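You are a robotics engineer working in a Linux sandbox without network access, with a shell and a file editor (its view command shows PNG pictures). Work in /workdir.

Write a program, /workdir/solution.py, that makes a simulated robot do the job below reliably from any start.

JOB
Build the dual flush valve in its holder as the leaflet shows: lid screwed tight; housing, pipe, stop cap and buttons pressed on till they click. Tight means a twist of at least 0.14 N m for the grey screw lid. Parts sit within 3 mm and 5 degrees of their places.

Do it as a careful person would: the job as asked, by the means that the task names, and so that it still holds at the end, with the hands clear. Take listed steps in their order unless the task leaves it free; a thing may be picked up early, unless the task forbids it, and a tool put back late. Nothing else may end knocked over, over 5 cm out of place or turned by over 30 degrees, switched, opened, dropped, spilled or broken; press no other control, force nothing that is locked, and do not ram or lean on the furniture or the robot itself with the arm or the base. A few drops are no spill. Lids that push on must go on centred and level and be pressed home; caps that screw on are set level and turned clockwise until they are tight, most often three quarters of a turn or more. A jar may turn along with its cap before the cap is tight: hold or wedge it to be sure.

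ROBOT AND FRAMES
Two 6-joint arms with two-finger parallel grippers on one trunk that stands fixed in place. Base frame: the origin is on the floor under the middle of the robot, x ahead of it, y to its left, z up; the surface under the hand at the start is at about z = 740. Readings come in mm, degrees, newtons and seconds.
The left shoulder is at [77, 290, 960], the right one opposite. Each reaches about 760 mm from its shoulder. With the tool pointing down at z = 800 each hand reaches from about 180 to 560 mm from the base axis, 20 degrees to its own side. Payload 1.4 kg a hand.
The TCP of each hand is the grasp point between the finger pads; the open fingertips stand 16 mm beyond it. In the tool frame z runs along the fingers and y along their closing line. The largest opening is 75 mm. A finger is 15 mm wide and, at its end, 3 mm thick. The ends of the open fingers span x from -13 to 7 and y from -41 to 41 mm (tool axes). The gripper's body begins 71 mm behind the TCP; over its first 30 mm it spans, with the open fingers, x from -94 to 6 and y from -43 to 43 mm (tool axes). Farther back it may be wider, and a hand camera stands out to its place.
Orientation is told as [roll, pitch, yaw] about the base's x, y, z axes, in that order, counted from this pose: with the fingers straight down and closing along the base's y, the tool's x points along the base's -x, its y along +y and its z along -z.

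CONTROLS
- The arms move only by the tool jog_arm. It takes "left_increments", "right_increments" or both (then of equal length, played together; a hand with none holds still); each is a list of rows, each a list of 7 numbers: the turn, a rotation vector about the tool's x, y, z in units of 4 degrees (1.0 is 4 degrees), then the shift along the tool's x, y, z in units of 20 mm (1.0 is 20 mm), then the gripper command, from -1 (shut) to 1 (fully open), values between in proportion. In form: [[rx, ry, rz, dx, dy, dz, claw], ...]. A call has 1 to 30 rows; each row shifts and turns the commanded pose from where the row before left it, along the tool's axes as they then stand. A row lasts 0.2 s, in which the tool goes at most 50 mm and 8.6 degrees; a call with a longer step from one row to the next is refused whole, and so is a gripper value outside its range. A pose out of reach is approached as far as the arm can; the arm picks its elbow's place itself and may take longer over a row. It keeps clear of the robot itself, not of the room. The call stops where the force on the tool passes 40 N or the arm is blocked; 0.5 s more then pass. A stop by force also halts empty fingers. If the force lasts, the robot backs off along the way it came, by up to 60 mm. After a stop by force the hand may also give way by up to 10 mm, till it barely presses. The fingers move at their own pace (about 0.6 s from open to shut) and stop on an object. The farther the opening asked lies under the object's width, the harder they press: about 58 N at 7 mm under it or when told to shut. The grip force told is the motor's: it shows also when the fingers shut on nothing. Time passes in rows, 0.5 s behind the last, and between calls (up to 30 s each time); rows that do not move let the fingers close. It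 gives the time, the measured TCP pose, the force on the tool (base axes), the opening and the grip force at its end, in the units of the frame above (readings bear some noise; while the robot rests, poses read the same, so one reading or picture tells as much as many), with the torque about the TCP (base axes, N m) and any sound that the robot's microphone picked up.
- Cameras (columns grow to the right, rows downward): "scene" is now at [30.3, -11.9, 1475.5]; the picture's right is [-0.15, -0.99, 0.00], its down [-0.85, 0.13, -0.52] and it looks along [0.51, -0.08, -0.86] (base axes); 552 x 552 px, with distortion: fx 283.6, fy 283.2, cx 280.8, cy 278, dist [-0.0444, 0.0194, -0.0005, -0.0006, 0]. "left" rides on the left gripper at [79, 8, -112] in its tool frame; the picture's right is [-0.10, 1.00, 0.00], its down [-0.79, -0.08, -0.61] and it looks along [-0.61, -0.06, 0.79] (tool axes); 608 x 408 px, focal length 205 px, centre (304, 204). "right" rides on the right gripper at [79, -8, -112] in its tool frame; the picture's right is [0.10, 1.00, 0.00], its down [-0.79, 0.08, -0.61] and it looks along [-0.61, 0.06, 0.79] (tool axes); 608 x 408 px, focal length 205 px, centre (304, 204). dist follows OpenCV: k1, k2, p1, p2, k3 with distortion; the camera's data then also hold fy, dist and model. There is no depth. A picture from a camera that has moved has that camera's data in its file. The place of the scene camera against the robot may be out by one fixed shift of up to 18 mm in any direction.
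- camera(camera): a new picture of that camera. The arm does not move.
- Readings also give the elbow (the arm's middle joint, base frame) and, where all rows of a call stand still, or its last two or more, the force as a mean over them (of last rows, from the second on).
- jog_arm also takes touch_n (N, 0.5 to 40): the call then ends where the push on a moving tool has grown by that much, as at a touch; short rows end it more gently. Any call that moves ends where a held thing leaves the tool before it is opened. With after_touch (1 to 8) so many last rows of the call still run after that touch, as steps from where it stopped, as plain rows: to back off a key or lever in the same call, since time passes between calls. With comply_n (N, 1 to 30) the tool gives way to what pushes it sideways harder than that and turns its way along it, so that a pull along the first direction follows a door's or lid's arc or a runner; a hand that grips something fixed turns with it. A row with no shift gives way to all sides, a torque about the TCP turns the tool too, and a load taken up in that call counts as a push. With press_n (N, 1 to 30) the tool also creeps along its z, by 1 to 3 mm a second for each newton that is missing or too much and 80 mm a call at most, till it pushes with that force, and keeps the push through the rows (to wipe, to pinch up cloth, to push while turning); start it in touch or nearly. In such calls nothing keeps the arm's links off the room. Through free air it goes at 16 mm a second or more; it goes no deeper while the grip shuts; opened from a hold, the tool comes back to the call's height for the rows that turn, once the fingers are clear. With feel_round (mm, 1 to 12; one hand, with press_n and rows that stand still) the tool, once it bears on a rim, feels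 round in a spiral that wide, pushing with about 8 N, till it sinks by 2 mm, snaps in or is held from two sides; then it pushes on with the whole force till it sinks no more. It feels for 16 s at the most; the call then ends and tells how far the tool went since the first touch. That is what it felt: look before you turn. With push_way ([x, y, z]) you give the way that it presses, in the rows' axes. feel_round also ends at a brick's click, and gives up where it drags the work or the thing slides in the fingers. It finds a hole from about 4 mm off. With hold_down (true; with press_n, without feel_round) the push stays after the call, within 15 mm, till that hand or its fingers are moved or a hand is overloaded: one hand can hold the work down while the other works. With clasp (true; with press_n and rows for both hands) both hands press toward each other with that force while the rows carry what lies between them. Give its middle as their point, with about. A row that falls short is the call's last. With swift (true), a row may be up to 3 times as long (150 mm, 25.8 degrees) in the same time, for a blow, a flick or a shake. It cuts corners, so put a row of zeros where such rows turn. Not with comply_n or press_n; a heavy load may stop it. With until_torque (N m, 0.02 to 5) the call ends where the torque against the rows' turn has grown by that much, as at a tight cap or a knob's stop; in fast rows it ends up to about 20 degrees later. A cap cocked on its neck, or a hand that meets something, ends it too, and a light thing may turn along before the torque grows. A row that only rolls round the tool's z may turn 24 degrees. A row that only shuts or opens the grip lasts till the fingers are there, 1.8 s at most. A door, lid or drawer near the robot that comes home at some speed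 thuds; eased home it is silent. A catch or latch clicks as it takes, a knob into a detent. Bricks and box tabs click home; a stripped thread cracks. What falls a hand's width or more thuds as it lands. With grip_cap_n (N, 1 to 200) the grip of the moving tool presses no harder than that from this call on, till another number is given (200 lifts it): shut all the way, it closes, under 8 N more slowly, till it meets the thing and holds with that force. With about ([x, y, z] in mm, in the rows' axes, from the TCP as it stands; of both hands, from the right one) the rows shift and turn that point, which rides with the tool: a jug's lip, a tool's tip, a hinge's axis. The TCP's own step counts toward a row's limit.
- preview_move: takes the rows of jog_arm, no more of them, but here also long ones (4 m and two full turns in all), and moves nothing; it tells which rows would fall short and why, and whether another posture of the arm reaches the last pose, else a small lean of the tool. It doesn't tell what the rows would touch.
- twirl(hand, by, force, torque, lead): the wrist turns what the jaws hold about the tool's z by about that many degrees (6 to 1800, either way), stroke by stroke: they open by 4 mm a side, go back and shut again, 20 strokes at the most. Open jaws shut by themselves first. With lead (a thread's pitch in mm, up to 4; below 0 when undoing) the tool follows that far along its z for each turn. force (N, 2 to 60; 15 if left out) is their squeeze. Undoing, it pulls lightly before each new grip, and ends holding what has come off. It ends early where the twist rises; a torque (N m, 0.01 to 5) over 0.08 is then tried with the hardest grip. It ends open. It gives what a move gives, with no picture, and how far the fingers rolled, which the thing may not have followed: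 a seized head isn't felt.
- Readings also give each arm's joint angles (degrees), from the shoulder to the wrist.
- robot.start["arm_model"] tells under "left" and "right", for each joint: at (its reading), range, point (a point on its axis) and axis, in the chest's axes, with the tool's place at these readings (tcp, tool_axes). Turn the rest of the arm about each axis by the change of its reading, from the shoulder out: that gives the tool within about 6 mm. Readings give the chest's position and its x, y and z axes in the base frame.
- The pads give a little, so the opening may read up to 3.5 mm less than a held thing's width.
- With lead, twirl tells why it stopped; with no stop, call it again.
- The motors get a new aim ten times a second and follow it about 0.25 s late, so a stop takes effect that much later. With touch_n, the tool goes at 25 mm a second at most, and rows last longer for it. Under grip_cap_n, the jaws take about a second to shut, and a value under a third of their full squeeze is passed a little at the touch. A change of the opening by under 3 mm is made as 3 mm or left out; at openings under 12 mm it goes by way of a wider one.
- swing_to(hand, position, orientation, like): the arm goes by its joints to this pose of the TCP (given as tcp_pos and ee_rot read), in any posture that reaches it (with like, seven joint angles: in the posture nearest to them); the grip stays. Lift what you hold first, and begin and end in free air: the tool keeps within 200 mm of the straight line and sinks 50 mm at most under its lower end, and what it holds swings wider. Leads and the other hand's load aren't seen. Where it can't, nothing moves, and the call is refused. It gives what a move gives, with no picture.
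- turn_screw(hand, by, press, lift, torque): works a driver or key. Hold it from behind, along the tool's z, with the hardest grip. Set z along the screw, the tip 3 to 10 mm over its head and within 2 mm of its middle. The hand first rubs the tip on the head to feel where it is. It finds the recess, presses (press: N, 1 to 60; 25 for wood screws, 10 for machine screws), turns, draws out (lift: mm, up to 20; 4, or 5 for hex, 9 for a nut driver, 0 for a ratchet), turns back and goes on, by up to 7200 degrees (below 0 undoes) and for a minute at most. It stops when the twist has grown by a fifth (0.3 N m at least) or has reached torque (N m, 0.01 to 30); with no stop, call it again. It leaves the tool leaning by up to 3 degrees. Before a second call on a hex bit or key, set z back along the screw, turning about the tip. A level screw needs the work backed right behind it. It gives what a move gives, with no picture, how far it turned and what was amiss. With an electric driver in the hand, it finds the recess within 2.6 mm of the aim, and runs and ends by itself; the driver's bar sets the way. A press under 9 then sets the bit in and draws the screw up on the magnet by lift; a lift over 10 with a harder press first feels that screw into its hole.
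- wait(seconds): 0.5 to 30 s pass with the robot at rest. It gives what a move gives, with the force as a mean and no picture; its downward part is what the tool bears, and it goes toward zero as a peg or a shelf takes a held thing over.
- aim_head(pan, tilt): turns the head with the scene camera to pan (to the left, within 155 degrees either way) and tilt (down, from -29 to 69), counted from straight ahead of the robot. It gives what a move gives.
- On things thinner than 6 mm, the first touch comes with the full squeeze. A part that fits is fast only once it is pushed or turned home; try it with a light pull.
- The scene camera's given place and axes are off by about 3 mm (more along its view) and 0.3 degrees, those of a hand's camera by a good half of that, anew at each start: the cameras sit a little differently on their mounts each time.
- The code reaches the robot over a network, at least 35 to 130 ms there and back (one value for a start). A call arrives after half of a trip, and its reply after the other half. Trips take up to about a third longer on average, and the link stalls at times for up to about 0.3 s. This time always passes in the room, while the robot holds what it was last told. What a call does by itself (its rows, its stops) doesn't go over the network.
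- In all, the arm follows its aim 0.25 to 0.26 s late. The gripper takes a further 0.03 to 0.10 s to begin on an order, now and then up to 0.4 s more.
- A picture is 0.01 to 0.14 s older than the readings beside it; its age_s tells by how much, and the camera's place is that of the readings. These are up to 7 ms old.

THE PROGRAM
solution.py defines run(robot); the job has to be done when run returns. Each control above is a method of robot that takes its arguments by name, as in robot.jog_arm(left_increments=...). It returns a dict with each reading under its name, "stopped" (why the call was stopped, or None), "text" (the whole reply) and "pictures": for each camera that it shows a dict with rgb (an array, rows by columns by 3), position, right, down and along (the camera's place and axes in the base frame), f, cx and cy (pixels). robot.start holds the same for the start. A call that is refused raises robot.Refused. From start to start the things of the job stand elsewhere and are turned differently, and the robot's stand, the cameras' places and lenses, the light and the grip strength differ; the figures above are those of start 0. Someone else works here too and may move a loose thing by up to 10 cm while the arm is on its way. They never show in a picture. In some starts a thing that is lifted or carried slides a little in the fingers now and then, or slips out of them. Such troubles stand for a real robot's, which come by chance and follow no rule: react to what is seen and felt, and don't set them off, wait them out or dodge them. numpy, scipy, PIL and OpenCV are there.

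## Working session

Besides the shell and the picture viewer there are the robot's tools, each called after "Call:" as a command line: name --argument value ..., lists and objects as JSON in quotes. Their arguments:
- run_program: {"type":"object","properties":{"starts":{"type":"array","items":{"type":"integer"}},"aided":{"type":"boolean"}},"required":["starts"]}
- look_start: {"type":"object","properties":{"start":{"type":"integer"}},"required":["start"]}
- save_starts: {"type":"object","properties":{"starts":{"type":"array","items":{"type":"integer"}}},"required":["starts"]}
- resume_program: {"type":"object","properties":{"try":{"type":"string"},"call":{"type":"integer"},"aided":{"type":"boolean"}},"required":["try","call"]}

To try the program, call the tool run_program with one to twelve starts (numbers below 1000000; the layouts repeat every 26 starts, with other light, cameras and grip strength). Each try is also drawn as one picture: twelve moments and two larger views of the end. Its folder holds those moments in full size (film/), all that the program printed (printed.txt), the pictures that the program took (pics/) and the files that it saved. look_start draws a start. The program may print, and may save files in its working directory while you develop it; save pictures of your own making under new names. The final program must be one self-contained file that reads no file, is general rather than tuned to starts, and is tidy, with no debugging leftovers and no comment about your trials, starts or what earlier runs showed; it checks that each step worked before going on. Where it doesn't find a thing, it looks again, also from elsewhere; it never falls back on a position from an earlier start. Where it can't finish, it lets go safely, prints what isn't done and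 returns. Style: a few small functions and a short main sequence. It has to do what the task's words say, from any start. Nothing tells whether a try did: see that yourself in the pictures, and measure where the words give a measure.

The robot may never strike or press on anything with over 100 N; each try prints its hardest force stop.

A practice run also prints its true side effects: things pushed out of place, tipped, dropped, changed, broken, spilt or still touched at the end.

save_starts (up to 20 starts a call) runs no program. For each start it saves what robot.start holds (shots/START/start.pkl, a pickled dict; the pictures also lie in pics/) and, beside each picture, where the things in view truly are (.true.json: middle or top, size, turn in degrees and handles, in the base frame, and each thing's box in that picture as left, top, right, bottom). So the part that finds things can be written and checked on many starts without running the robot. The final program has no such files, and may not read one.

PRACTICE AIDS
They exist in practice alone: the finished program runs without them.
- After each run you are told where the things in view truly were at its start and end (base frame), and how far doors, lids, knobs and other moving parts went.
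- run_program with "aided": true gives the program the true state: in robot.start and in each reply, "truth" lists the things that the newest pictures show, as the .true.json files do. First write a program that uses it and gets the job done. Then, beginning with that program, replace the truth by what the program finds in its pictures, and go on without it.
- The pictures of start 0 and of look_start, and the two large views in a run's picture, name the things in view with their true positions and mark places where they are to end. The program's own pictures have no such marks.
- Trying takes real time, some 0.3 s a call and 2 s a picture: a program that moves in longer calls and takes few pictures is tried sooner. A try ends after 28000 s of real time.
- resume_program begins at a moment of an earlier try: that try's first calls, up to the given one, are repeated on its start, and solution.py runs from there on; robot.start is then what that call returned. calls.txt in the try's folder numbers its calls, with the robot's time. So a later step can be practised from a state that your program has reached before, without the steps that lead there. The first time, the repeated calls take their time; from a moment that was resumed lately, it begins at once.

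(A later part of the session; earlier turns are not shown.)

View /workdir/runs/044_start140/film.png

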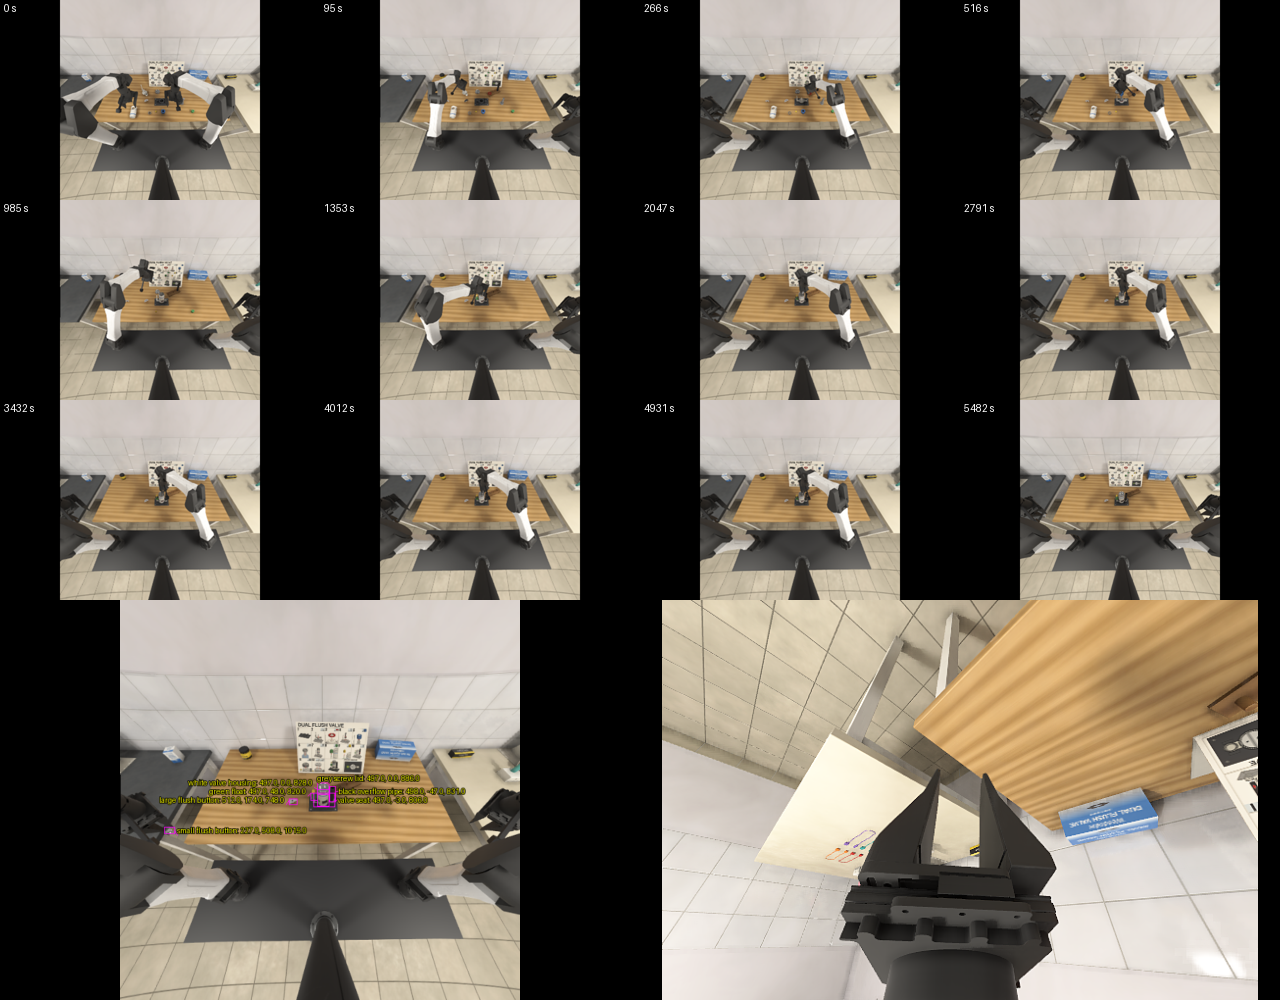

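```bash
cd /workdir; grep -n "== state" runs/044_start140/trace.txt | cut -c1-100; cat src/g_world.py
```

```text
2:20 p10 == state valve seat
26:87 p22 == state seal washer
53:164 p36 == state lift tube
72:199 p46 == state blue float
93:238 p57 == state ring weight
111:269 p67 == state housing
170:413 p94 == state green float
191:459 p105 == state stop cap
215:505 p117 == state overflow pipe
235:547 p127 == state screw lid
271:704 p140 == state small button
# ---------------------------------------------------------------- finding and following the parts

SEEN, FOUND = 0.45, 0.65  # least scores of a fit that confirms a part's pose, and of one that finds it anew
GRID = stack(*np.meshgrid(np.arange(100.0, 900, 5), np.arange(-750.0, 750, 5), indexing='ij'), TABLE)

# How far a part may have moved unseen: degrees about x, y, z, then mm along them.
PUSHED = [0.1, 0.1, 8, 7, 7, 0.1]  # on the table
TIPPED = [10, 10, 8, 4, 4, 4]      # as it fell
SLID = [1, 8, 1, 3, 0.2, 5]        # in the fingers
SUNK = [1, 3, 1, 1, 0.2, 4]        # in the fingers, along its own length
STUCK = [3, 3, 2, 1, 1, 14]        # on its way home
SCREWED = [1, 1, 60, 1, 1, 4]      # on its thread

# Tilt and roll at which a part rests on its side, or leans on something.
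LYING = {SEAT: [(112.6, -77.6), (112.6, 77.6)], TUBE: [(97, 0)], HOUSING: [(90, 0), (90, 30), (90, 60)],
         PIPE: [(90, 0), (78, 0), (66, 0)], **dict.fromkeys((BLUE, GREEN, CAP), [(90, 0)])}


def resting(part, tilt, roll=0.0, height=0.0):
    """The part's pose on the table at this tilt, with its middle over the origin."""
    T = pitched(tilt) @ at(yaw=roll)
    middle = apply(T, part.shape.middle) if tilt % 180 else np.zeros(3)
    lowest = apply(T, part.shape.rows[:, :3])[:, 2].min() - 0.4 if tilt else 0
    return at(-middle[0], -middle[1], TABLE + height - lowest) @ T


def likely_poses(part, dropped):
    """The ways in which the part may stand or lie: as it is laid out, and also as it may fall."""
    heights = {{WASHER: 16, PIPE: 8}.get(part, 0)} | ({0} if dropped else set())
    standing = [resting(part, 0, yaw, z) for yaw in range(0, max(part.symmetry, 1), 15) for z in heights]
    lying = LYING.get(part, []) if dropped or part in (HOUSING, TUBE) else []
    return standing + [at(yaw=yaw) @ resting(part, *way) for way in lying for yaw in range(0, 360, 15)]


def lookalikes(body):
    """Other poses in which a resting part may look much the same: turned about its axis or end for end."""
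    ends = [body.T, turned(body.T, 180, body.centre)] if body.part.symmetry else []
    rolls = {HOUSING: np.arange(0, 90, 22.5), LID: range(0, 180, 30)}.get(body.part, (0,))
    return [T @ at(yaw=roll) for T in ends for roll in rolls][1:]


def swung(body):
    """Poses of a held part that has swung far round between the pads."""
    pads = body.arm.pads
    return pads @ pitched(np.r_[-60:0:15, 15:61:15]) @ inv(pads) @ body.T


class World:
    """The two arms and all that is believed about the things on the table."""

    def __init__(self, robot):
        self.robot, self.kalman = robot, Filter()
        self.arms = [Arm(robot, self.kalman, name) for name in ('left', 'right')]
        self.bodies = {part: Body(self.kalman, part) for part in [HOLDER] + STEPS}
        self.bare = np.zeros(GRID.shape[:2], np.float32)
        self.peg_board = np.zeros((0, 3))
        self.holder_way, self.window_ways = np.zeros(3), np.zeros(4)
        for arm in self.arms:
            self.align_camera(arm, Picture(robot.start['pictures'][arm.name], arm))
        gripper_depth.cache_clear()

    def align_camera(self, arm, picture):
        """Finds from the fingers' outline how the camera sits on its mount."""
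        picture.depth[:], frame = 1e4, arm.mount.own().inverse()
        fit = picture.fit(Part('fingers', 'black', FingerOutline(arm.gap), 360), frame.T, self.kalman.spread(frame), ())
        if fit and fit.score > SEEN:
            self.kalman.update(frame, fit.info, fit.pull)

    def known(self):
        return sorted((body for body in self.bodies.values() if body.known), key=lambda body: -body.shape.reach)

    def others(self, but, camera):
        """What may hide something from the camera, with its pose in the camera's frame."""
        shapes = [(other.shape, other.T) for other in self.known() if other not in but] + [(TRUNK, np.eye(4))]
        return [(shape, inv(camera) @ T) for shape, T in shapes]

    def shoot(self, arm):
        arm.refresh()
        return Picture(self.robot.camera(camera=arm.name)['pictures'][arm.name], arm)

    def fit(self, arm, picture, body, T, doubt=(0,) * 6):
        """Fits a known body from the guess T, with this doubt on top of the filter's own."""
        camera = arm.camera()
        cov = self.kalman.spread(camera.inverse() @ body.frame()) + body.roughness + body.noise(T, doubt)
        return picture.fit(body.part, inv(camera.T) @ T, cov, self.others([body], camera.T))

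    def reconsider(self, arm, picture, body, doubt):
        """Moves the body to another pose if the picture clearly favours that."""
        def score_after(score, guesses, doubt, gain):
            fits = [self.fit(arm, picture, body, T, doubt) for T in guesses if score + gain < 1]
            best = max(filter(None, fits), key=lambda fit: fit.score, default=None)
            if not best or best.score < max(FOUND - 0.1, score + gain):
                return score
            body.move(arm.camera().T @ best.T, doubt)
            return best.score

        fit = self.fit(arm, picture, body, body.T)
        score = fit.score if fit else 0
        if doubt is not SLID or fit and score < FOUND:
            score = score_after(score, [body.T], doubt, 0.15)
        if doubt is SLID and fit and not self.is_at_rim(body):
            score = score_after(score, at(z=-np.arange(10, 0.3 * body.shape.high[2], 10)) @ body.T, SUNK, 0.08)
        edge_on = angle_between(arm.camera().T[:3, 3] - body.centre, UP) > 68 and body.shape.high[2] < 30
        if doubt is PUSHED and not edge_on:
            score_after(score, lookalikes(body), doubt, 0.06)
        if doubt is SLID and fit and score < SEEN:
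            score_after(score, swung(body), doubt, 0.2)

    def track(self, arm, picture, body, doubt):
        """Follows a known body. Returns its score, or None if it is out of view or, like the held washer, deformed."""
        if length(body.centre - arm.camera().T[:3, 3]) > 300 + 8 * body.shape.reach or body.arm and body.part is WASHER:
            return None
        if doubt:
            self.reconsider(arm, picture, body, doubt)
        fit = self.fit(arm, picture, body, body.T)
        if fit and fit.score > SEEN:
            frame = arm.camera().inverse() @ body.frame()
            sight = apply(frame.T, body.shape.middle)
            blur = (1.2 if body.arm or body.part.colour == 'chrome' else 0.3) / picture.focal / body.shape.size
            depth = np.r_[0, 0, 0, sight @ frame.T[:3, :3]] * length(sight) * blur
            self.kalman.update(frame, fit.info, fit.pull, body.roughness + np.outer(depth, depth))
        return fit and fit.score

    def candidates(self, picture, camera, body, poses):
        """The few poses on the table that best suit the colours: the part's own inside, the table's all round.

        Pixels that show another, surely known part count as table."""
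        part, found, view = body.part, [], inv(camera)
        where = GRID[length(GRID - camera[:3, 3]) < 380 + 6 * body.shape.reach]
        sure = [other for other in self.known() if other is not body and (other.mounted or other.score > 0.75)]
        taken = picture.cover((other.shape, view @ other.T) for other in sure)
        tint = picture.tint(part.colour) * (picture.depth > 1e3) * (1 - 0.7 * taken)
        wood = np.max([picture.tint('wood'), 0.5 * (picture.depth < 1e3), 0.7 * taken], axis=0).astype(np.float32)
        for T in poses:
            inside = apply(T, picture.coloured(part, T)[:48])
            spots = where - [0, 0, TABLE]
            for count in (3, 10):
                chance = sample(tint, picture.project(apply(view, spots[:, None] + inside[:count]))).mean(1)
                spots = spots[chance > 0.45]
            if not len(spots):
                continue
            ways = at(yaw=np.arange(0, 360, 22.5))[:, :3, 0]
            around = inside[(inside @ ways.T).argmax(0)] + 9 * ways
            clear = sample(wood, picture.project(apply(view, spots[:, None] + around))).mean(1)
            score = sample(tint, picture.project(apply(view, spots[:, None] + inside))).mean(1) + 0.7 * clear
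            score[(part.colour == 'chrome') & (clear < 0.5)] = 0
            found += [(score[i], at(*spots[i]) @ T) for i in np.argsort(-score)[:12]]
        best = []
        for score, T in sorted(found, key=lambda item: -item[0]):
            marks = apply(T, part.shape.cloud[:12])
            if score > 0.9 and all(length(marks - other).mean() > 4 + 0.15 * part.shape.reach for other, _ in best):
                best.append((marks, T))
            if len(best) == 6:
                break
        return [T for _, T in best]

    def rivals(self, body, T):
        """The bodies that this one would overlap at T."""
        cloud = apply(T, body.shape.cloud[:150])
        return [other for other in self.known() if other is not body
                and length(other.centre - cloud.mean(0)) < other.shape.reach + body.shape.reach
                and (other.shape.distance(apply(inv(other.T), cloud)) < 1).mean() > 0.1]

    def find(self, arm, picture, body, guesses, least, slack=(0,) * 6):
        """Fits the part from each guess, and takes the best fit if it proves more than `least`."""
        camera = arm.camera()
        doubt = np.sqrt(np.diag(self.kalman.spread(camera)))
        best = (least, None, None)
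        for T in guesses:
            rivals = [] if self.is_over_home(body, T) else self.rivals(body, T)
            sight = apply(T, body.shape.middle) - camera.T[:3, 3]
            ray = np.r_[0, 0, 0, sight @ T[:3, :3] / sight[2] * min(doubt[3:].max(), 3 + 5 * doubt[:3].max())]
            cov = body.noise(T, np.hypot(slack, [0.7 * doubt[:3].max()] * 2 + [7, 4, 4, 1])) + np.outer(ray, ray)
            cov[2, 2] += 100 * (body.part is HOUSING)
            fit = picture.fit(body.part, inv(camera.T) @ T, cov, self.others([body] + rivals, camera.T))
            if not fit or body.part.colour == 'chrome' and angle_between(inv(fit.T)[:3, 3], UP) > 66:
                continue  # edge on, chrome looks like any straight edge
            if fit.proof > max([best[0]] + [other.score + 0.05 + other.mounted for other in rivals]):
                best = (fit.proof, fit, T, rivals)
        if best[1] is None:
            return False
        body.score, fit, T, rivals = best
        for other in rivals:
            other.forget()
        body.put(T, np.hypot(slack, [0.3, 0.3, 10, 50, 50, 0.4]))
        body.loosen_roll()
        self.kalman.update(camera.inverse() @ body.frame(), fit.info, fit.pull, 0.05 * np.eye(6))
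        return True

    def home(self, part):
        return self.bodies[part.base].T @ part.place

    def is_over_home(self, body, T, within=12):
        ready = body.part.base and self.bodies[body.part.base].mounted
        return ready and length((T - self.home(body.part))[:2, 3]) < within

    def is_at_rim(self, body):
        return self.is_over_home(body, body.T) and (body.T - self.home(body.part))[2, 3] < body.part.snug + 12

    def search(self, arm, picture, body):
        """Searches the picture for a part. One that was lost may also lie askew, or hang on its way home.

        Every third attempt takes it to lie askew. Buttons are not sought on the lid, whose rim looks like one."""
        part, lost, least = body.part, body.lost_at is not None, max(FOUND, body.score + 0.03)
        guesses = self.candidates(picture, arm.camera().T, body, likely_poses(part, lost))
        if not (lost and body.attempt % 3 == 2) and self.find(arm, picture, body, guesses, least):
            self.find(arm, picture, body, lookalikes(body), body.score)
        elif lost and not body.known:
            if self.is_over_home(body, body.lost_at, 60) and part.base is not LID:
                guesses += list(at(z=np.arange(0, part.entry + 6, 8)) @ self.home(part))
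            self.find(arm, picture, body, guesses, least, TIPPED)

    def orient_holder(self, arm, picture, holder):
        """The holder looks much the same end for end, so the evidence of all pictures is summed."""
        fits = [self.fit(arm, picture, holder, holder.T @ at(yaw=yaw)) for yaw in (0, 180)]
        if all(fits):
            self.holder_way += (fits[0].score - fits[1].score) * holder.T[:3, 0]
        if self.holder_way @ holder.T[:3, 0] < 0:
            holder.move(holder.T @ at(yaw=180), np.zeros(6))

    def orient_housing(self, arm, picture, housing):
        """The windows of the held housing show but faintly, so the evidence for each other roll is summed."""
        guesses = housing.T @ at(yaw=np.array([0, -23, 23, 45]))
        fits = [self.fit(arm, picture, housing, T) for T in guesses]
        if all(fits):
            self.window_ways = (self.window_ways + [fit.score - fits[0].score for fit in fits]).clip(0)
        if self.window_ways.max() > 0.1:
            housing.move(guesses[self.window_ways.argmax()], np.zeros(6))
            housing.loosen_roll()
            self.window_ways[:] = 0

    def map_table(self, arm, picture):
        points = apply(inv(arm.camera().T), GRID)
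        near = picture.in_view(points) & (length(points) < 550)
        self.bare = np.maximum(self.bare, near * sample(picture.tint('wood', 2), picture.project(points)))

    def look(self, arm, seek=(), doubts=None):
        """Takes a picture, follows what is known and searches for the bodies in `seek`. Returns the scores."""
        picture = self.shoot(arm)
        scores = {body: self.track(arm, picture, body, (doubts or {}).get(body)) for body in self.known()}
        for body in seek:
            self.search(arm, picture, body)
        if self.bodies[HOLDER].known and not self.bodies[HOLDER].mounted:
            self.orient_holder(arm, picture, self.bodies[HOLDER])
        if self.bodies[HOUSING].arm is arm:
            self.orient_housing(arm, picture, self.bodies[HOUSING])
        self.map_table(arm, picture)
        return scores
```

```bash
cd /workdir; sed -n '111,170p;235,285p' runs/044_start140/trace.txt | sed -e 's/   look/ L/; s/\.0\b//g; s/  */ /g; s/\[ /[/g; s/ \]/]/g; s/\. / /g; s/\.\]/]/g' | cut -c1-200
```

```text
269 p67 == state housing
269 p67 plan housing right tilt 60 [-0 0 80.6] False
273 p68 L housing 0.77 base None gap 73 err [7.8 -3.9 0.7] true [359, 287, 768] 90 -179.00
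276 p69 L housing 0.74 base None gap 73 err [7.6 -3.9 0.7] true [359, 287, 768] 90 -179.00
279 p70 L housing 0.78 base None gap 73 err [7.6 -4.1 0.7] true [359, 287, 768] 90 -178.00
280 p70 shut 0 -> 57.00
282 p71 L housing 0.78 base None gap 57 err [7.7 -3.9 -0] true [357, 285, 791] 90 82.00
285 p72 L housing 0.68 base None gap 57 off [-5.1 0.4 118.9] err [4 -5.1 0.1] true [493, 2, 946] 1 -89.00
287 p72 settle [0.6 -0.7 112.1] x2
288 p73 L housing 0.72 base None gap 57 off [1 -0.8 112.4] err [3.8 -4.8 -0.4] true [498, -1, 940] 1 -90.00
289 p73 slide [-0.7 -0.1 22.1]
292 p73 settle [-0 -0.8 13.7] x3
293 p74 L housing 0.67 base None gap 57 off [0.1 -1 14.2] err [3.6 -6.2 -0.5] true [497, 0, 842] 2 -89.00
299 p74 settle [1.5 0.9 11] x6
300 p75 L housing 0.68 base None gap 57 off [1.3 1 10.8] err [2.8 -6.3 0.1] true [499, 2, 838] 2 -90.00
305 p75 settle [1.4 0.2 10.9] x5
306 p76 L housing 0.67 base None gap 57 off [1.6 0.1 10.9] err [3 -6.1 0.1] true [499, 1, 838] 2 -90.00
314 p76 settle [0.5 0.2 9.4] x8
315 p77 L housing 0.67 base None gap 57 off [0.1 0.3 9.4] err [3.8 -5.9 -0.3] true [497, 1, 837] 2 -89.00
316 p77 dip [2 1.8 8.2]
317 p77 slide [2.5 2.4 8.5]
318 p78 L housing 0.66 base None gap 57 off [3.1 1.9 8.8] err [3.5 -5.6 0.1] true [500, 1, 836] 3 -90.00
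322 p78 settle [0.2 0.3 8.4] x4
323 p79 L housing 0.64 base None gap 57 off [-0.2 0.5 7.9] err [2.8 -5.7 0.2] true [498, 1, 835] 1 -90.00
332 p79 settle [1.4 0.2 9.9] x9
333 p80 L housing 0.69 base None gap 57 off [1.6 0.5 10.2] err [3.2 -5.7 -0.5] true [499, 1, 838] 1 -90.00
341 p80 settle [1.4 1 11] x8
342 p81 L housing 0.68 base None gap 57 off [1.3 1 10.8] err [2.9 -6.2 0.1] true [499, 2, 838] 2 -90.00
343 p81 dip [2.6 2.2 8]
344 p81 slide [2.7 2.5 8.3]
345 p82 L housing 0.65 base None gap 57 off [2.8 2.1 8.6] err [3.4 -5.3 -0.1] true [500, 1, 836] 3 -90.00
346 p82 wiggle [2.3 -1.3 7.6]
347 p82 slide [3.6 1.5 8.2]
348 p83 L housing 0.67 base None gap 57 off [3.6 1.7 8.6] err [3.4 -5.1 -0.1] true [500, 1, 836] 2 -90.00
349 p83 slide [0.9 -0.2 26.2]
350 p84 L housing 0.68 base None gap 57 off [0.6 -0.2 25.4] err [2.9 -5.5 -0.3] true [498, 0, 853] 2 -90.00
357 p84 settle [0.7 0.8 8.3] x7
358 p85 L housing 0.66 base None gap 57 off [0.7 0.4 8.5] err [3.5 -5.5 -0.1] true [498, 1, 836] 1 -90.00
363 p85 settle [1.2 1.4 9.4] x5
364 p86 L housing 0.68 base None gap 57 off [1.2 1.5 9.5] err [3 -5.7 -0.2] true [499, 2, 837] 2 -90.00
372 p86 settle [1.3 1.3 9.1] x8
373 p87 L housing 0.67 base None gap 57 off [1.2 1.2 8.8] err [2.9 -6 0.1] true [499, 2, 836] 2 -90.00
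374 p87 dip [0.8 1.5 7.6]
375 p87 slide [2.2 2.6 7.9]
376 p88 L housing 0.67 base None gap 57 off [2.2 2.6 8.4] err [3.7 -5.2 -0.3] true [499, 2, 836] 2 -89.00
385 p88 settle [0.5 -0.7 7.4] x9
386 p89 L housing 0.68 base None gap 57 off [0.1 -0.7 7.1] err [3.1 -5.7 -0.5] true [498, 0, 835] 1 -90.00
393 p89 settle [0.8 -0.6 9.3] x7
394 p90 L housing 0.59 base None gap 57 off [1.1 -0.6 9.4] err [3.8 -4.9 -0.3] true [498, -1, 837] 2 -92.00
401 p90 settle [0.2 -0.7 8.2] x7
402 p91 L housing 0.60 base None gap 57 off [0.1 -0.7 8] err [3.7 -4.9 -0.6] true [497, -1, 836] 2 -92.00
403 p91 dip [-1.2 -1.2 3.1]
404 p91 slide [0 -0.2 2.2]
405 p92 L housing 0.60 base None gap 57 JUMP 11.55 off [-0 -0.4 2.2] err [3.5 -5 -0.4] true [497, -1, 830] 2 -92.00
406 p92 slide [0.4 -0.7 1.8]
407 p92 said ['heard: snap']
408 p92 press [0.8 1.3 0.6] True
411 p93 L housing 0.66 base None gap 67 off [0 -1.2 0.4] err [3.8 -5.3 -0.3] true [497, 0, 828] 0 -69.00
413 p94 L housing 0.77 base None gap 67 off [0 -1.5 0.4] err [3.9 -5.5 -0.2] true [497, 0, 828] 0 -69.00
413 p94 == state green float
547 p127 == state screw lid
547 p127 plan screw lid left tilt 45 [-0 0 12.8] False
551 p128 L screw lid 0.70 base 0.55 gap 74 err [3 -5.6 0.5] true [642, 49, 751] 0 60.00
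554 p129 L screw lid 0.66 base 0.58 gap 74 err [3.1 -5.6 0.5] true [642, 49, 751] 0 60.00
557 p130 L screw lid 0.62 base 0.57 gap 74 err [3.2 -5.6 0.4] true [642, 49, 751] 0 60.00
558 p130 shut 0 -> 56.90
560 p131 L screw lid 0.64 base 0.57 gap 57 err [3.1 -5.1 -0.9] true [639, 50, 777] 1 60.00
562 p132 L screw lid 0.48 base 0.55 gap 57 off [-0.8 1.7 24.5] err [3.1 -3.2 0.3] true [497, 0, 910] 1 87.00
563 p132 settle [0 0.1 16.2] x1
564 p133 L screw lid 0.53 base 0.57 gap 57 off [0.9 1 15.9] err [2.5 -3.8 -0.3] true [499, 0, 902] 1 88.00
571 p133 settle [-0.1 0.4 11.3] x7
572 p134 L screw lid 0.52 base 0.56 gap 57 off [0.1 0.4 11.3] err [2.6 -3.5 -0.8] true [498, -1, 898] 1 88.00
580 p134 settle [-0.3 0 11.6] x8
581 p135 L screw lid 0.52 base 0.55 gap 57 off [-0.3 -0.1 11.5] err [3.1 -3.9 -0.7] true [497, -1, 898] 1 88.00
582 p135 dip [0 -0.2 9.1]
583 p135 slide [2.6 -1.3 8.7]
584 p136 L screw lid 0.53 base 0.47 gap 57 JUMP 4.25 off [0.6 -0.2 7.7] err [2 -3.5 -2.5] true [500, -2, 896] 2 89.00
585 p136 slide [-1.5 0.8 4]
587 p136 press [-1.2 1.7 3.6] False
590 p137 L screw lid 0.71 base 0.50 gap 67 off [-0.3 0.1 5.2] err [3.3 -4.9 -0.9] true [497, 0, 892] 0 89.00
592 p138 L screw lid 0.53 base 0.64 gap 67 off [-0.3 0 5.3] err [3.3 -4.9 -0.8] true [497, 0, 892] 0 89.00
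592 p138 plan_stroke left 75 48.00
594 p139 L screw lid 0.60 base 0.69 gap 70 off [-0.2 0 5.7] err [3.4 -5 -0.5] true [497, 0, 892] 0 89.00
613 p139 stroke 15 11 14 13 10 /27 15.00 [497, 0, 891]
622 p139 stroke 13 14 12 12 12 /27 -60.00 [497, 0, 890]
631 p139 stroke 17 14 13 15 12 /27 -134.00 [497, 0, 890]
640 p139 stroke 16 13 14 13 11 /27 153.00 [497, 0, 889]
649 p139 stroke 16 15 12 9 8 /27 79.00 [497, 0, 889]
658 p139 stroke 12 14 19 13 8 /27 4.00 [497, 0, 888]
667 p139 stroke 16 14 13 9 8 /27 -70.00 [497, 0, 887]
676 p139 stroke 11 17 14 10 11 /27 -144.00 [497, 0, 887]
685 p139 stroke 13 14 14 15 9 /27 143.00 [497, 0, 886]
692 p139 stroke 11 13 28 /27 99.00 [497, 0, 886]
697 p139 stroke 41 /27 87.00 [497, 0, 886]
702 p139 stroke 39 /27 87.00 [497, 0, 886]
704 p140 L screw lid 0.68 base 0.76 gap 70 off [-0 0.1 -0.1] err [3.5 -4.8 -0.2] true [497, 0, 886] 0 87.00
704 p140 == state small button
704 p140 plan small button left tilt 30 [15.2 0 14.9] False
706 p141 L small button 0.72 base None gap 35 err [6.9 -5 3.8] true [507, 390, 748] 0 -3.00
709 p142 L small button 0.78 base None gap 35 err [6.9 -5 3.8] true [507, 390, 748] 0 -3.00
713 p143 L small button 0.79 base None gap 35 err [6.9 -4.9 3.8] true [507, 390, 748] 0 -3.00
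714 p143 shut 0 -> 16.80
716 p144 L small button 0.66 base None gap 17 err [6.7 -5.5 3.1] true [506, 390, 780] 1 -3.00
718 p145 L small button 0.68 base 0.63 gap 17 off [-5 -4.5 23.7] err [4.7 -4.5 3.6] true [491, -20, 921] 1 -92.00
720 p145 settle [-1.7 0.8 14.3] x2
721 p146 L small button 0.61 base 0.66 gap 17 off [-0 2.7 14.5] err [4.3 -4.3 3.5] true [497, -13, 912] 1 -89.00
730 p146 settle [0.7 0.1 10.7] x9
731 p147 L small button 0.71 base 0.70 gap 17 off [0.2 0.3 10.6] err [4 -4.5 3.6] true [498, -15, 908] 1 -87.00
738 p147 settle [-0.2 -0.5 10.7] x7
739 p148 L small button 0.67 base 0.69 gap 17 off [-0.3 -0.5 11.1] err [3.7 -4.3 4] true [498, -16, 908] 1 -87.00
748 p148 settle [0.7 -0.5 9] x9
```

```bash
cd /workdir; cat dev/trace.py; cat dev/show.py; cat src/b_parts.py
```

```text
import pickle, time, base64, zlib, sys
np.set_printoptions(suppress=True,precision=1,linewidth=200)
NAMES=dict(zip(['valve seat','red seal washer','grey lift tube','blue float','steel ring weight','white valve housing','green float','yellow stop cap','black overflow pipe','grey screw lid','small flush button','large flush button'],STEPS))
PARTS=[HOLDER]+STEPS
TRACE=[]; LOOKS=[]; STATES={}; WORLD=None; TRUTH={}
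class Counted:
    def __init__(s,robot): s.r=robot; s.start=robot.start; s.Refused=robot.Refused; s.n=0; s.pics=0
    def __getattr__(s,name):
        def call(**kw):
            s.n+=1; r=getattr(s.r,name)(**kw); s.last=r
            for t in r.get('truth',[]):
                if t['name'] in NAMES: TRUTH[NAMES[t['name']]]=t
            if name!='camera' and said(r['text']) and said(r['text'])!=['taken']: note('   said',said(r['text']))
            return r
        return call
def said(text): return [l for l in text.split('\n') if l and not l.startswith(('left_','right_','chest','head','time','right joints','left joints','stops so far'))]
def note(*a): TRACE.append(f'{WORLD.robot.n if WORLD else 0} p{len(LOOKS)} '+' '.join(f'{x:.2f}' if isinstance(x,float) else str(x) for x in a))
_look=World.look
def look(w,arm,seek=(),doubts=None):
    who=sys._getframe(1); body=who.f_locals.get('body') or getattr(who.f_locals.get('self'),'body',None); before=body.T if body and body.known else None
    sc=_look(w,arm,seek,doubts); sc2={b.part:s for b,s in sc.items()}
    ok,jpg=cv2.imencode('.jpg',w.robot.last['pictures'][arm.name]['rgb'][...,::-1],[1,97,cv2.IMWRITE_JPEG_SAMPLING_FACTOR,cv2.IMWRITE_JPEG_SAMPLING_FACTOR_444])
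    shot={k:v for k,v in w.robot.last['pictures'][arm.name].items() if k!='rgb'}
    LOOKS.append(dict(jpg=jpg,shot=shot,arm=arm.name,state=state(w,False),scores={p.name:s for p,s in sc2.items()},body=body and body.part.name,truth={p.name:t for p,t in TRUTH.items()},seek=[b.part.name for b in seek]))
    if body and body.known:
        t=TRUTH.get(body.part); b=w.bodies[body.part.base] if body.part.base else body
        ends=np.array([[0,0,0],[0,0,body.shape.high[2]]]) if body.part.symmetry==0 else body.shape.cloud[:30]; jump=0 if before is None else length(apply(body.T,ends)-apply(before,ends)).max()
        note('   look',body.part.name,sc.get(body),'base',sc.get(b),'gap',round(arm.gap),*(('JUMP',jump) if jump>3 else ()),*(('off',offset(w,body)) if body.part.base and b.known and length(offset(w,body)[:2])<15 else ()),*(('err',body.centre-t['centre'],'true',t['centre'],t['tilt'],t['yaw']) if t else ()))
    return sc
World.look=look
ARM=('q','gap','aim','command','seen_at','opening','way','sag','errors')
def state(w,full=True):
    return dict(cov=w.kalman.cov.copy() if full else None,bare=w.bare.astype(np.float16) if full else None,peg=w.peg_board if full else None,n=w.robot.n,
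        arms=[({k:np.copy(getattr(a,k)) if isinstance(getattr(a,k),np.ndarray) else getattr(a,k) for k in ARM},a.foot.local,a.mount.local) for a in w.arms],
        bodies=[(b.local,b.arm and b.arm.name,b.mounted,b.score) for b in w.bodies.values()],seen=[b.lost_at for b in w.bodies.values()])
def restore(w,s):
    if s['cov'] is not None: w.kalman.cov,w.bare,w.peg_board=s['cov'].copy(),s['bare'].astype(np.float32),s['peg']
    for a,(d,f,m) in zip(w.arms,s['arms']):
        a.__dict__.update(d); a.foot.local=f; a.mount.local=m; a.load=None
    for b,(l,a,m,sc) in zip(w.bodies.values(),s['bodies']):
        b.local,b.mounted,b.score=l,m,sc; b.arm=a and w.arms[a=='right']
        if a: b.arm.load=b
    for b,x in zip(w.bodies.values(),s.get('seen',())): b.lost_at=x if x is None or np.ndim(x)==2 else at(*x)
def keep(w,key): STATES[key]=state(w); note('== state',key)
def begin(robot):
    global WORLD
    r=Counted(robot)
    if 'STATE' in globals():
        s=pickle.loads(zlib.decompress(base64.b64decode(STATE))); r.start={**robot.start,'pictures':s['shots']}
        for h in s['shots'].values(): h['rgb']=np.full((408,608,3),100,np.uint8)
        World.align_camera=lambda *a:None
        WORLD=World(r); restore(WORLD,s); r.n=s['n']
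    else: WORLD=World(r)
    return WORLD
def finish():
    shots={h:{k:v for k,v in WORLD.robot.start['pictures'][h].items() if k!='rgb'} for h in('left','right')}
    for s in STATES.values(): s['shots']=shots
    open('trace.txt','w').write('\n'.join(TRACE)+'\n'); pickle.dump((LOOKS,STATES),open('trace.pkl','wb'))
def _off(arm):
    b=arm.load
    if b and WORLD and b.known and b.part.base and WORLD.bodies[b.part.base].known:
        o=offset(WORLD,b)
        if length(o[:2])<15: return o
def traced(owner,name,fmt=None):
    f=owner[name] if isinstance(owner,dict) else getattr(owner,name,None)
    if f is None: return
    def g(*a,**k):
        inner=sys._getframe(1).f_code.co_name=='settle'; n=WORLD.robot.n if WORLD else 0
        try: r=f(*a,**k)
        except Trouble as e:
            if not getattr(e,'told',0): note('  TROUBLE in',name,e); e.told=1
            raise
        if WORLD and not inner:
            if fmt: note(name,*fmt(r,*a))
            else:
                o=_off(next(x for x in a if isinstance(x,Arm)))
                if o is not None: note(' ',name,o,*([f'x{WORLD.robot.n-n}'] if name=='settle' else [next(x for x in a if isinstance(x,Arm)).load.clicked] if name=='press' else []))
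        return r
    if isinstance(owner,dict): owner[name]=g
    else: setattr(owner,name,g)
for _n in ('land','slide','settle','dip'): traced(Arm,_n)
for _n in ('press','wiggle'): traced(globals(),_n)
traced(globals(),'stroke',lambda r,arm,path,limit,*a:(' '.join(f'{100*x:.0f}' for x in r),f'/{100*limit:.0f}',*((TRUTH[LID]['yaw'],TRUTH[LID]['centre']) if LID in TRUTH else ())))
traced(globals(),'plan_stroke',lambda r,*a:(r[0].name,r[2],angle_between(r[1][:3,2],-UP)))
traced(globals(),'plan',lambda r,w,b,*a:(b.part.name,r[0].arm.name,'tilt',round(angle_between(r[0].T[:3,2],-UP)),apply(r[0].T,PAD),r[1] is not None and r[1][:2,3]))
_fing=Arm.fingers
def _f(arm,opening,*a):
    _fing(arm,opening,*a)
    if WORLD and (opening==43 or opening==0 and sys._getframe(1).f_code.co_name=='grip'): note('  shut',opening,'->',round(arm.gap,1))
Arm.fingers=_f
"""python dev/show.py RUN i j k ... [-z]: overlays of a traced try's looks -> v/a.png (-z: zoom on the handled part, -r: raw beside)"""
import sys,glob; sys.path.insert(0,'/workdir')
from valve import *
import valve
def load(run):
    r=sorted(glob.glob(f'/workdir/runs/{run}*'),key=len)[0]; L,S=pickle.load(open(r+'/trace.pkl','rb'))
    class R: start=pickle.load(open('/workdir/shots/0/start.pkl','rb')); n=0
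    return World(R),L,S
def shot_of(l): return {**l['shot'],'rgb':cv2.imdecode(l['jpg'],1)[...,::-1].copy()}
def draw(w,l,k=1.0,zoom=0,raw=False,label=''):
    restore(w,l['state']); a=w.arms[l['arm']=='right']; shot=shot_of(l); pic=Picture(shot,a); cam=a.tool@a.mount.local
    im=cv2.resize(shot['rgb'][...,::-1],None,fx=k,fy=k,interpolation=cv2.INTER_CUBIC)
    for b in [] if raw else w.known():
        e=pic.edges(b.shape,inv(cam)@b.T,w.others([b],cam))
        for u,o in zip(e.pixels,e.outer):
            if o or k>2: cv2.circle(im,tuple(int(x) for x in ((u+.5)*k-.5)*16),8,(0,255,0) if o else (255,0,255),-1,cv2.LINE_AA,4)
        s=l['scores'].get(b.part.name)
        if len(e.pixels) and not zoom: cv2.putText(im,b.part.name.replace('valve ','')[:5]+(' %.2f'%s if s is not None else ''),tuple(int(x*k) for x in e.pixels.max(0)),0,.4,(255,255,255),1,cv2.LINE_AA)
    if zoom:
        b=[b for b in w.known() if b.part.name==l['body']]
        c=pic.project(apply(inv(cam),b[0].T[:3,3])) if b else np.array([304,180])
        im=cv2.getRectSubPix(im,(zoom,zoom),tuple(float(x) for x in np.clip(c,60,[548,348])*k))
    im=im[::-1,::-1].copy() if zoom else im
    cv2.putText(im,label,(3,14),0,.5,(0,255,255),1,cv2.LINE_AA); return im
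def sheet(ims,n,f='/workdir/v/a.png'):
    ims=list(ims); ims+=[ims[0]*0]*(-len(ims)%n); cv2.imwrite(f,np.vstack([np.hstack(ims[i:i+n]) for i in range(0,len(ims),n)]))
if __name__=='__main__':
    w,L,S=load(sys.argv[1]); ids=[j for a in sys.argv[2:] if a[0]!='-' for j in (range(int(a.split('-')[0]),int(a.split('-')[-1])+1))]
    raws=(True,False) if '-r' in sys.argv else (True,) if '-R' in sys.argv else (False,)
    if '-z' in sys.argv: sheet([draw(w,L[i-1],2.6,400,r,str(i)) for i in ids for r in raws],min(4,len(ids)*len(raws)))
    else: sheet([draw(w,L[i-1],1 if len(ids)>2 else 1.5,0,r,str(i)) for i in ids for r in raws],min(3,len(ids)*len(raws)))
# ---------------------------------------------------------------- the valve

@dataclass
class Grip:
    """The fingers close across the upright line through (x, 0), and reach down to z."""
    z: float
    width: float
    x: float = 0.0
    yaws: tuple = None
    cost: float = 0.0


@dataclass(eq=False)
class Part:
    name: str
    colour: str
    shape: Shape
    symmetry: int = 0         # smallest turn after which it looks the same; 0 for a round part
    base: 'Part' = None       # what it is mounted on
    place: np.ndarray = None  # its pose on that base
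    entry: float = 0.0        # height over its place at which it begins to fit
    snug: float = 0.0         # height over its place at which it meets its last tight fit
    release: tuple = (0,)     # heights over its place at which it may be let go
    clicks: bool = False
    grips: tuple = ()
    squeeze: float = 30.0

    @property
    def inside(self):
        """Height over its place under which it surely is in its last tight fit."""
        return max(0.6 * self.snug - 1.2, 3.6) if self.clicks else max(self.snug - 3.3, self.release[0] + 1.9)


HOLDER = Part('holder', 'black', Shape(
    box(-80, 80, -50, 50, 0, 4.8, 1), Round(30.1, 4.8, 24.8, 20.3, bevel=0.8), box(-54.2, -39.9, -8, 8, 4.8, 25, 0.8),
    box(36.6, 56, -22.5, -14.6, 4.8, 35.6, 1), box(36.6, 56, 14.6, 22.5, 4.8, 35.6, 1),
    box(36.6, 56, -14.6, 14.6, 4.8, 24.8, 0.8),
    *[Round(3.9, 4.8, 6.2, x=x, y=y) for x in (-68, 68) for y in (-38, 38)]), 360)
SEAT = Part('valve seat', 'white', Shape(
    Round(19.9, 0, 17.1), Round(30.1, 17.1, 22), Round(26.1, 22, 29, bevel=1), Round(11.2, 29, 32, bevel=1),
    Round(4.1, 32, 77, bevel=1.5), box(-55, -28, -8, 8, 17.5, 22), Round(6.1, 22, 57, x=-48),
    Round(3, 57, 115.6, x=-48, bevel=1.5), Round(14, 17.1, 36.4, 11.5, x=47), box(28, 35.5, -11, 11, 17.5, 22)),
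    360, HOLDER, at(z=8.5), 16.3, 16.3, grips=(Grip(46, 8), Grip(58, 8, cost=0.5)))
WASHER = Part('seal washer', 'red', Shape(Round(22, 0, 4, 11.4, bevel=0.7)),
              0, SEAT, at(z=29), 48, 3, (5,), grips=(Grip(-3, 43), Grip(1.5, 43, cost=9)), squeeze=4)
TUBE = Part('lift tube', 'grey', Shape(Round(21.3, 0, 2.8), Round(9.9, 2.8, 96, bevel=2), Round(14.5, 23.5, 28.3)),
            0, SEAT, at(z=33), 44, 44, (0, 10, 20), grips=(Grip(45, 20), Grip(68, 20, cost=0.5)))
BLUE = Part('blue float', 'blue', Shape(Round(21.9, 0, 29.2, 10.4, bevel=1.8)),
            0, TUBE, at(z=28), 68, 68, (0, 20, 40), grips=(Grip(10, 44),))
RING = Part('ring weight', 'chrome', Shape(Round(17.1, 0, 8.9, 10.7, bevel=0.7)),
            0, TUBE, at(z=58), 38, 38, (0, 10, 20), grips=(Grip(2, 34),))
HOUSING = Part('housing', 'white', Shape(
    Round(28.6, 0, 16.2, 26.8), Round(28.6, 44, 97, 26.8), Round(28.6, 83.7, 89.7, 27.9, bevel=0),
    Round(28.6, 97, 100, 23.4), Round(24.9, 100, 113.7, 23.4),
    *[box(26.4, 28.2, -5.9, 5.9, 16.2, 44, 0.1, yaw) for yaw in (45, 135, 225, 315)]),
    90, SEAT, at(z=22), 107, 7, (0,), True, (Grip(72, 57), Grip(52, 57, cost=0.5)), 60)
GREEN = Part('green float', 'green', Shape(Round(14.8, 0, 27.2, 3.2, bevel=1.6)),
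             0, SEAT, at(x=-48, z=57), 59, 59, (0, 20, 40), grips=(Grip(11, 30),))
CAP = Part('stop cap', 'yellow', Shape(Round(8, 0, 13, bevel=1.5)),
           0, SEAT, at(x=-48, z=106.5), 9, 9, (0,), True, (Grip(3, 16),), 60)
PIPE = Part('overflow pipe', 'black', Shape(Round(10.5, 0, 119.7, 8.6, bevel=0.7)),
            0, SEAT, at(x=47, z=22.5), 14, 14, (0,), True, (Grip(75, 21), Grip(100, 21, cost=0.5)), 60)
LID = Part('screw lid', 'grey', Shape(
    Round(28.8, 0, 14.6), Round(28.1, 14.6, 17.9, 24.8),
    *[box(x - 3, x + 3, -6.8, 6.8, 14.6, 22.5) for x in (-8.9, 14.2)]),
    360, HOUSING, at(z=103.5), 10, 10, (6,), grips=(Grip(4, 57.5),))
SMALL = Part('small button', 'chrome', Shape(
    segment(23.9, 6.4, 7.7, 15.5), Round(1.9, 15, 15.55, x=14, bevel=0)),
    360, LID, at(z=14.6), 8, 8, (0,), True, (Grip(6.5, 17.5, 15.2, (90, 270)),), 60)
LARGE = Part('large button', 'chrome', Shape(
    segment(24, -3.1, 7.8, 15.6), Round(4.2, 15, 15.65, x=8.7, bevel=0)),
    360, LID, at(z=14.6, yaw=180), 8, 8, (0,), True,
    (Grip(6.5, 48, 2.5, (0, 180)), Grip(6.5, 27, 10.5, (90, 270))), 60)
STEPS = [SEAT, WASHER, TUBE, BLUE, RING, HOUSING, GREEN, CAP, PIPE, LID, SMALL, LARGE]

PEG_BOARD = Shape(
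    box(-27, 143, -32, 32, 0, 8), box(-14, 14, -14, 14, 8, 16), Round(5, 8, 34, x=57), Round(8, 8, 34, x=113))
```

```bash
cd /workdir; python dev/show.py 044_start140 128 130 131 133 137 138 139 140 -z -r; cat dev/redo.py
```

```text
"""Replays the looks of one part's step from its saved state, with the filter's steps between them emulated."""
import sys; sys.path.insert(0,'/workdir/dev'); sys.path.insert(0,'/workdir')
from show import *
np.set_printoptions(suppress=True,precision=1,linewidth=200)
World.look=valve._look
def arms_only(w,s):
    for a,(d,f,m) in zip(w.arms,s['arms']): a.__dict__.update({k:d[k] for k in ('q','gap','way','opening')})
def redo(run,part,before=None,after=None,loaded=None):
    w,L,S=loaded or load(run)
    if part.name not in S: return
    restore(w,S[part.name]); b=w.bodies[part]; k=list(w.bodies).index(part); ids=[i for i,l in enumerate(L) if l['body']==part.name and l['state']['n']>S[part.name]['n']]
    was_over=False; last=None
    for i in ids:
        l=L[i]; local,held,_,_=l['state']['bodies'][k]; a=w.arms[l['arm']=='right']
        if l['seek'] or local is None or not b.known: return
        if held and not b.arm:
            b.hand_to(a); a.load=b; b.loosen([2,1,3,.25,3,.25]); T=inv(b.local)
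            pads=at(*apply(T,PAD),heading(T[:3,1])-90); off=np.array([0,0,0.]) 
            grip=min(part.grips,key=lambda g:abs(g.width-l['state']['arms'][l['arm']=='right'][0]['gap']))
            tool=inv(local); pads=at(*apply(tool,PAD),heading(tool[:3,1])-90)
            w.kalman.expect(b.own()@Frame(pads,0),inv(tool)@pads,[.6,99,99,99,.4,99])
            arms_only(w,l['state']); b.loosen([.7,1,.7,.1,.1,.7]); was_over=False
        elif b.arm and not held:
            if was_over: return
            a.load=None; b.put(local,[.3,.3,3,2,2,.4])
        arms_only(w,l['state'])
        if b.arm and not was_over and last is not None and last[1] and length(a.q-last[0])>1:
            allow_for_sliding(b)
            if w.is_over_home(b,b.T,15):
                was_over=True; (before or (lambda *a:0))(w,b,l,i,'approach')
                if part is not SEAT: w.bodies[part.base].loosen(LOOSE(part))
        last=(a.q.copy(),b.arm)
        a.refresh(); pic=Picture(shot_of(l),a); w.shoot=lambda arm:pic
        (before or (lambda *a:0))(w,b,l,i,was_over)
        sc=glance(w,a,b); (after or (lambda *a:0))(w,b,l,i,was_over,sc)
def LOOSE(part): return [.3,.3,3 if part.base is LID else .7,.2,.2,.1]
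if __name__=='__main__':
    part=[p for p in STEPS if p.name==sys.argv[1]][0]; tr=World.track; ON=[0]
    def track(w,arm,pic,body,doubt):
        b=w.bodies[part]; o,c=offset(w,b),arm.tool[:3,3]; r=tr(w,arm,pic,body,doubt)
        if ON[0] and r: print('     ',body.part.name.ljust(14),'%.2f'%r,'offset',offset(w,b)-o,'tool',arm.tool[:3,3]-c)
        return r
    World.track=track
    def before(w,b,l,i,over): ON[0]=over is True and ON.append(0) is None and len(ON)<4
    def after(w,b,l,i,over,sc): print(i+1,'%.2f'%(sc or 0),offset(w,b),'err',b.centre-l['truth'][part.name]['centre'])
    for run in sys.argv[2:]: del ON[1:]; print(run); redo(run,part,before,after)
```

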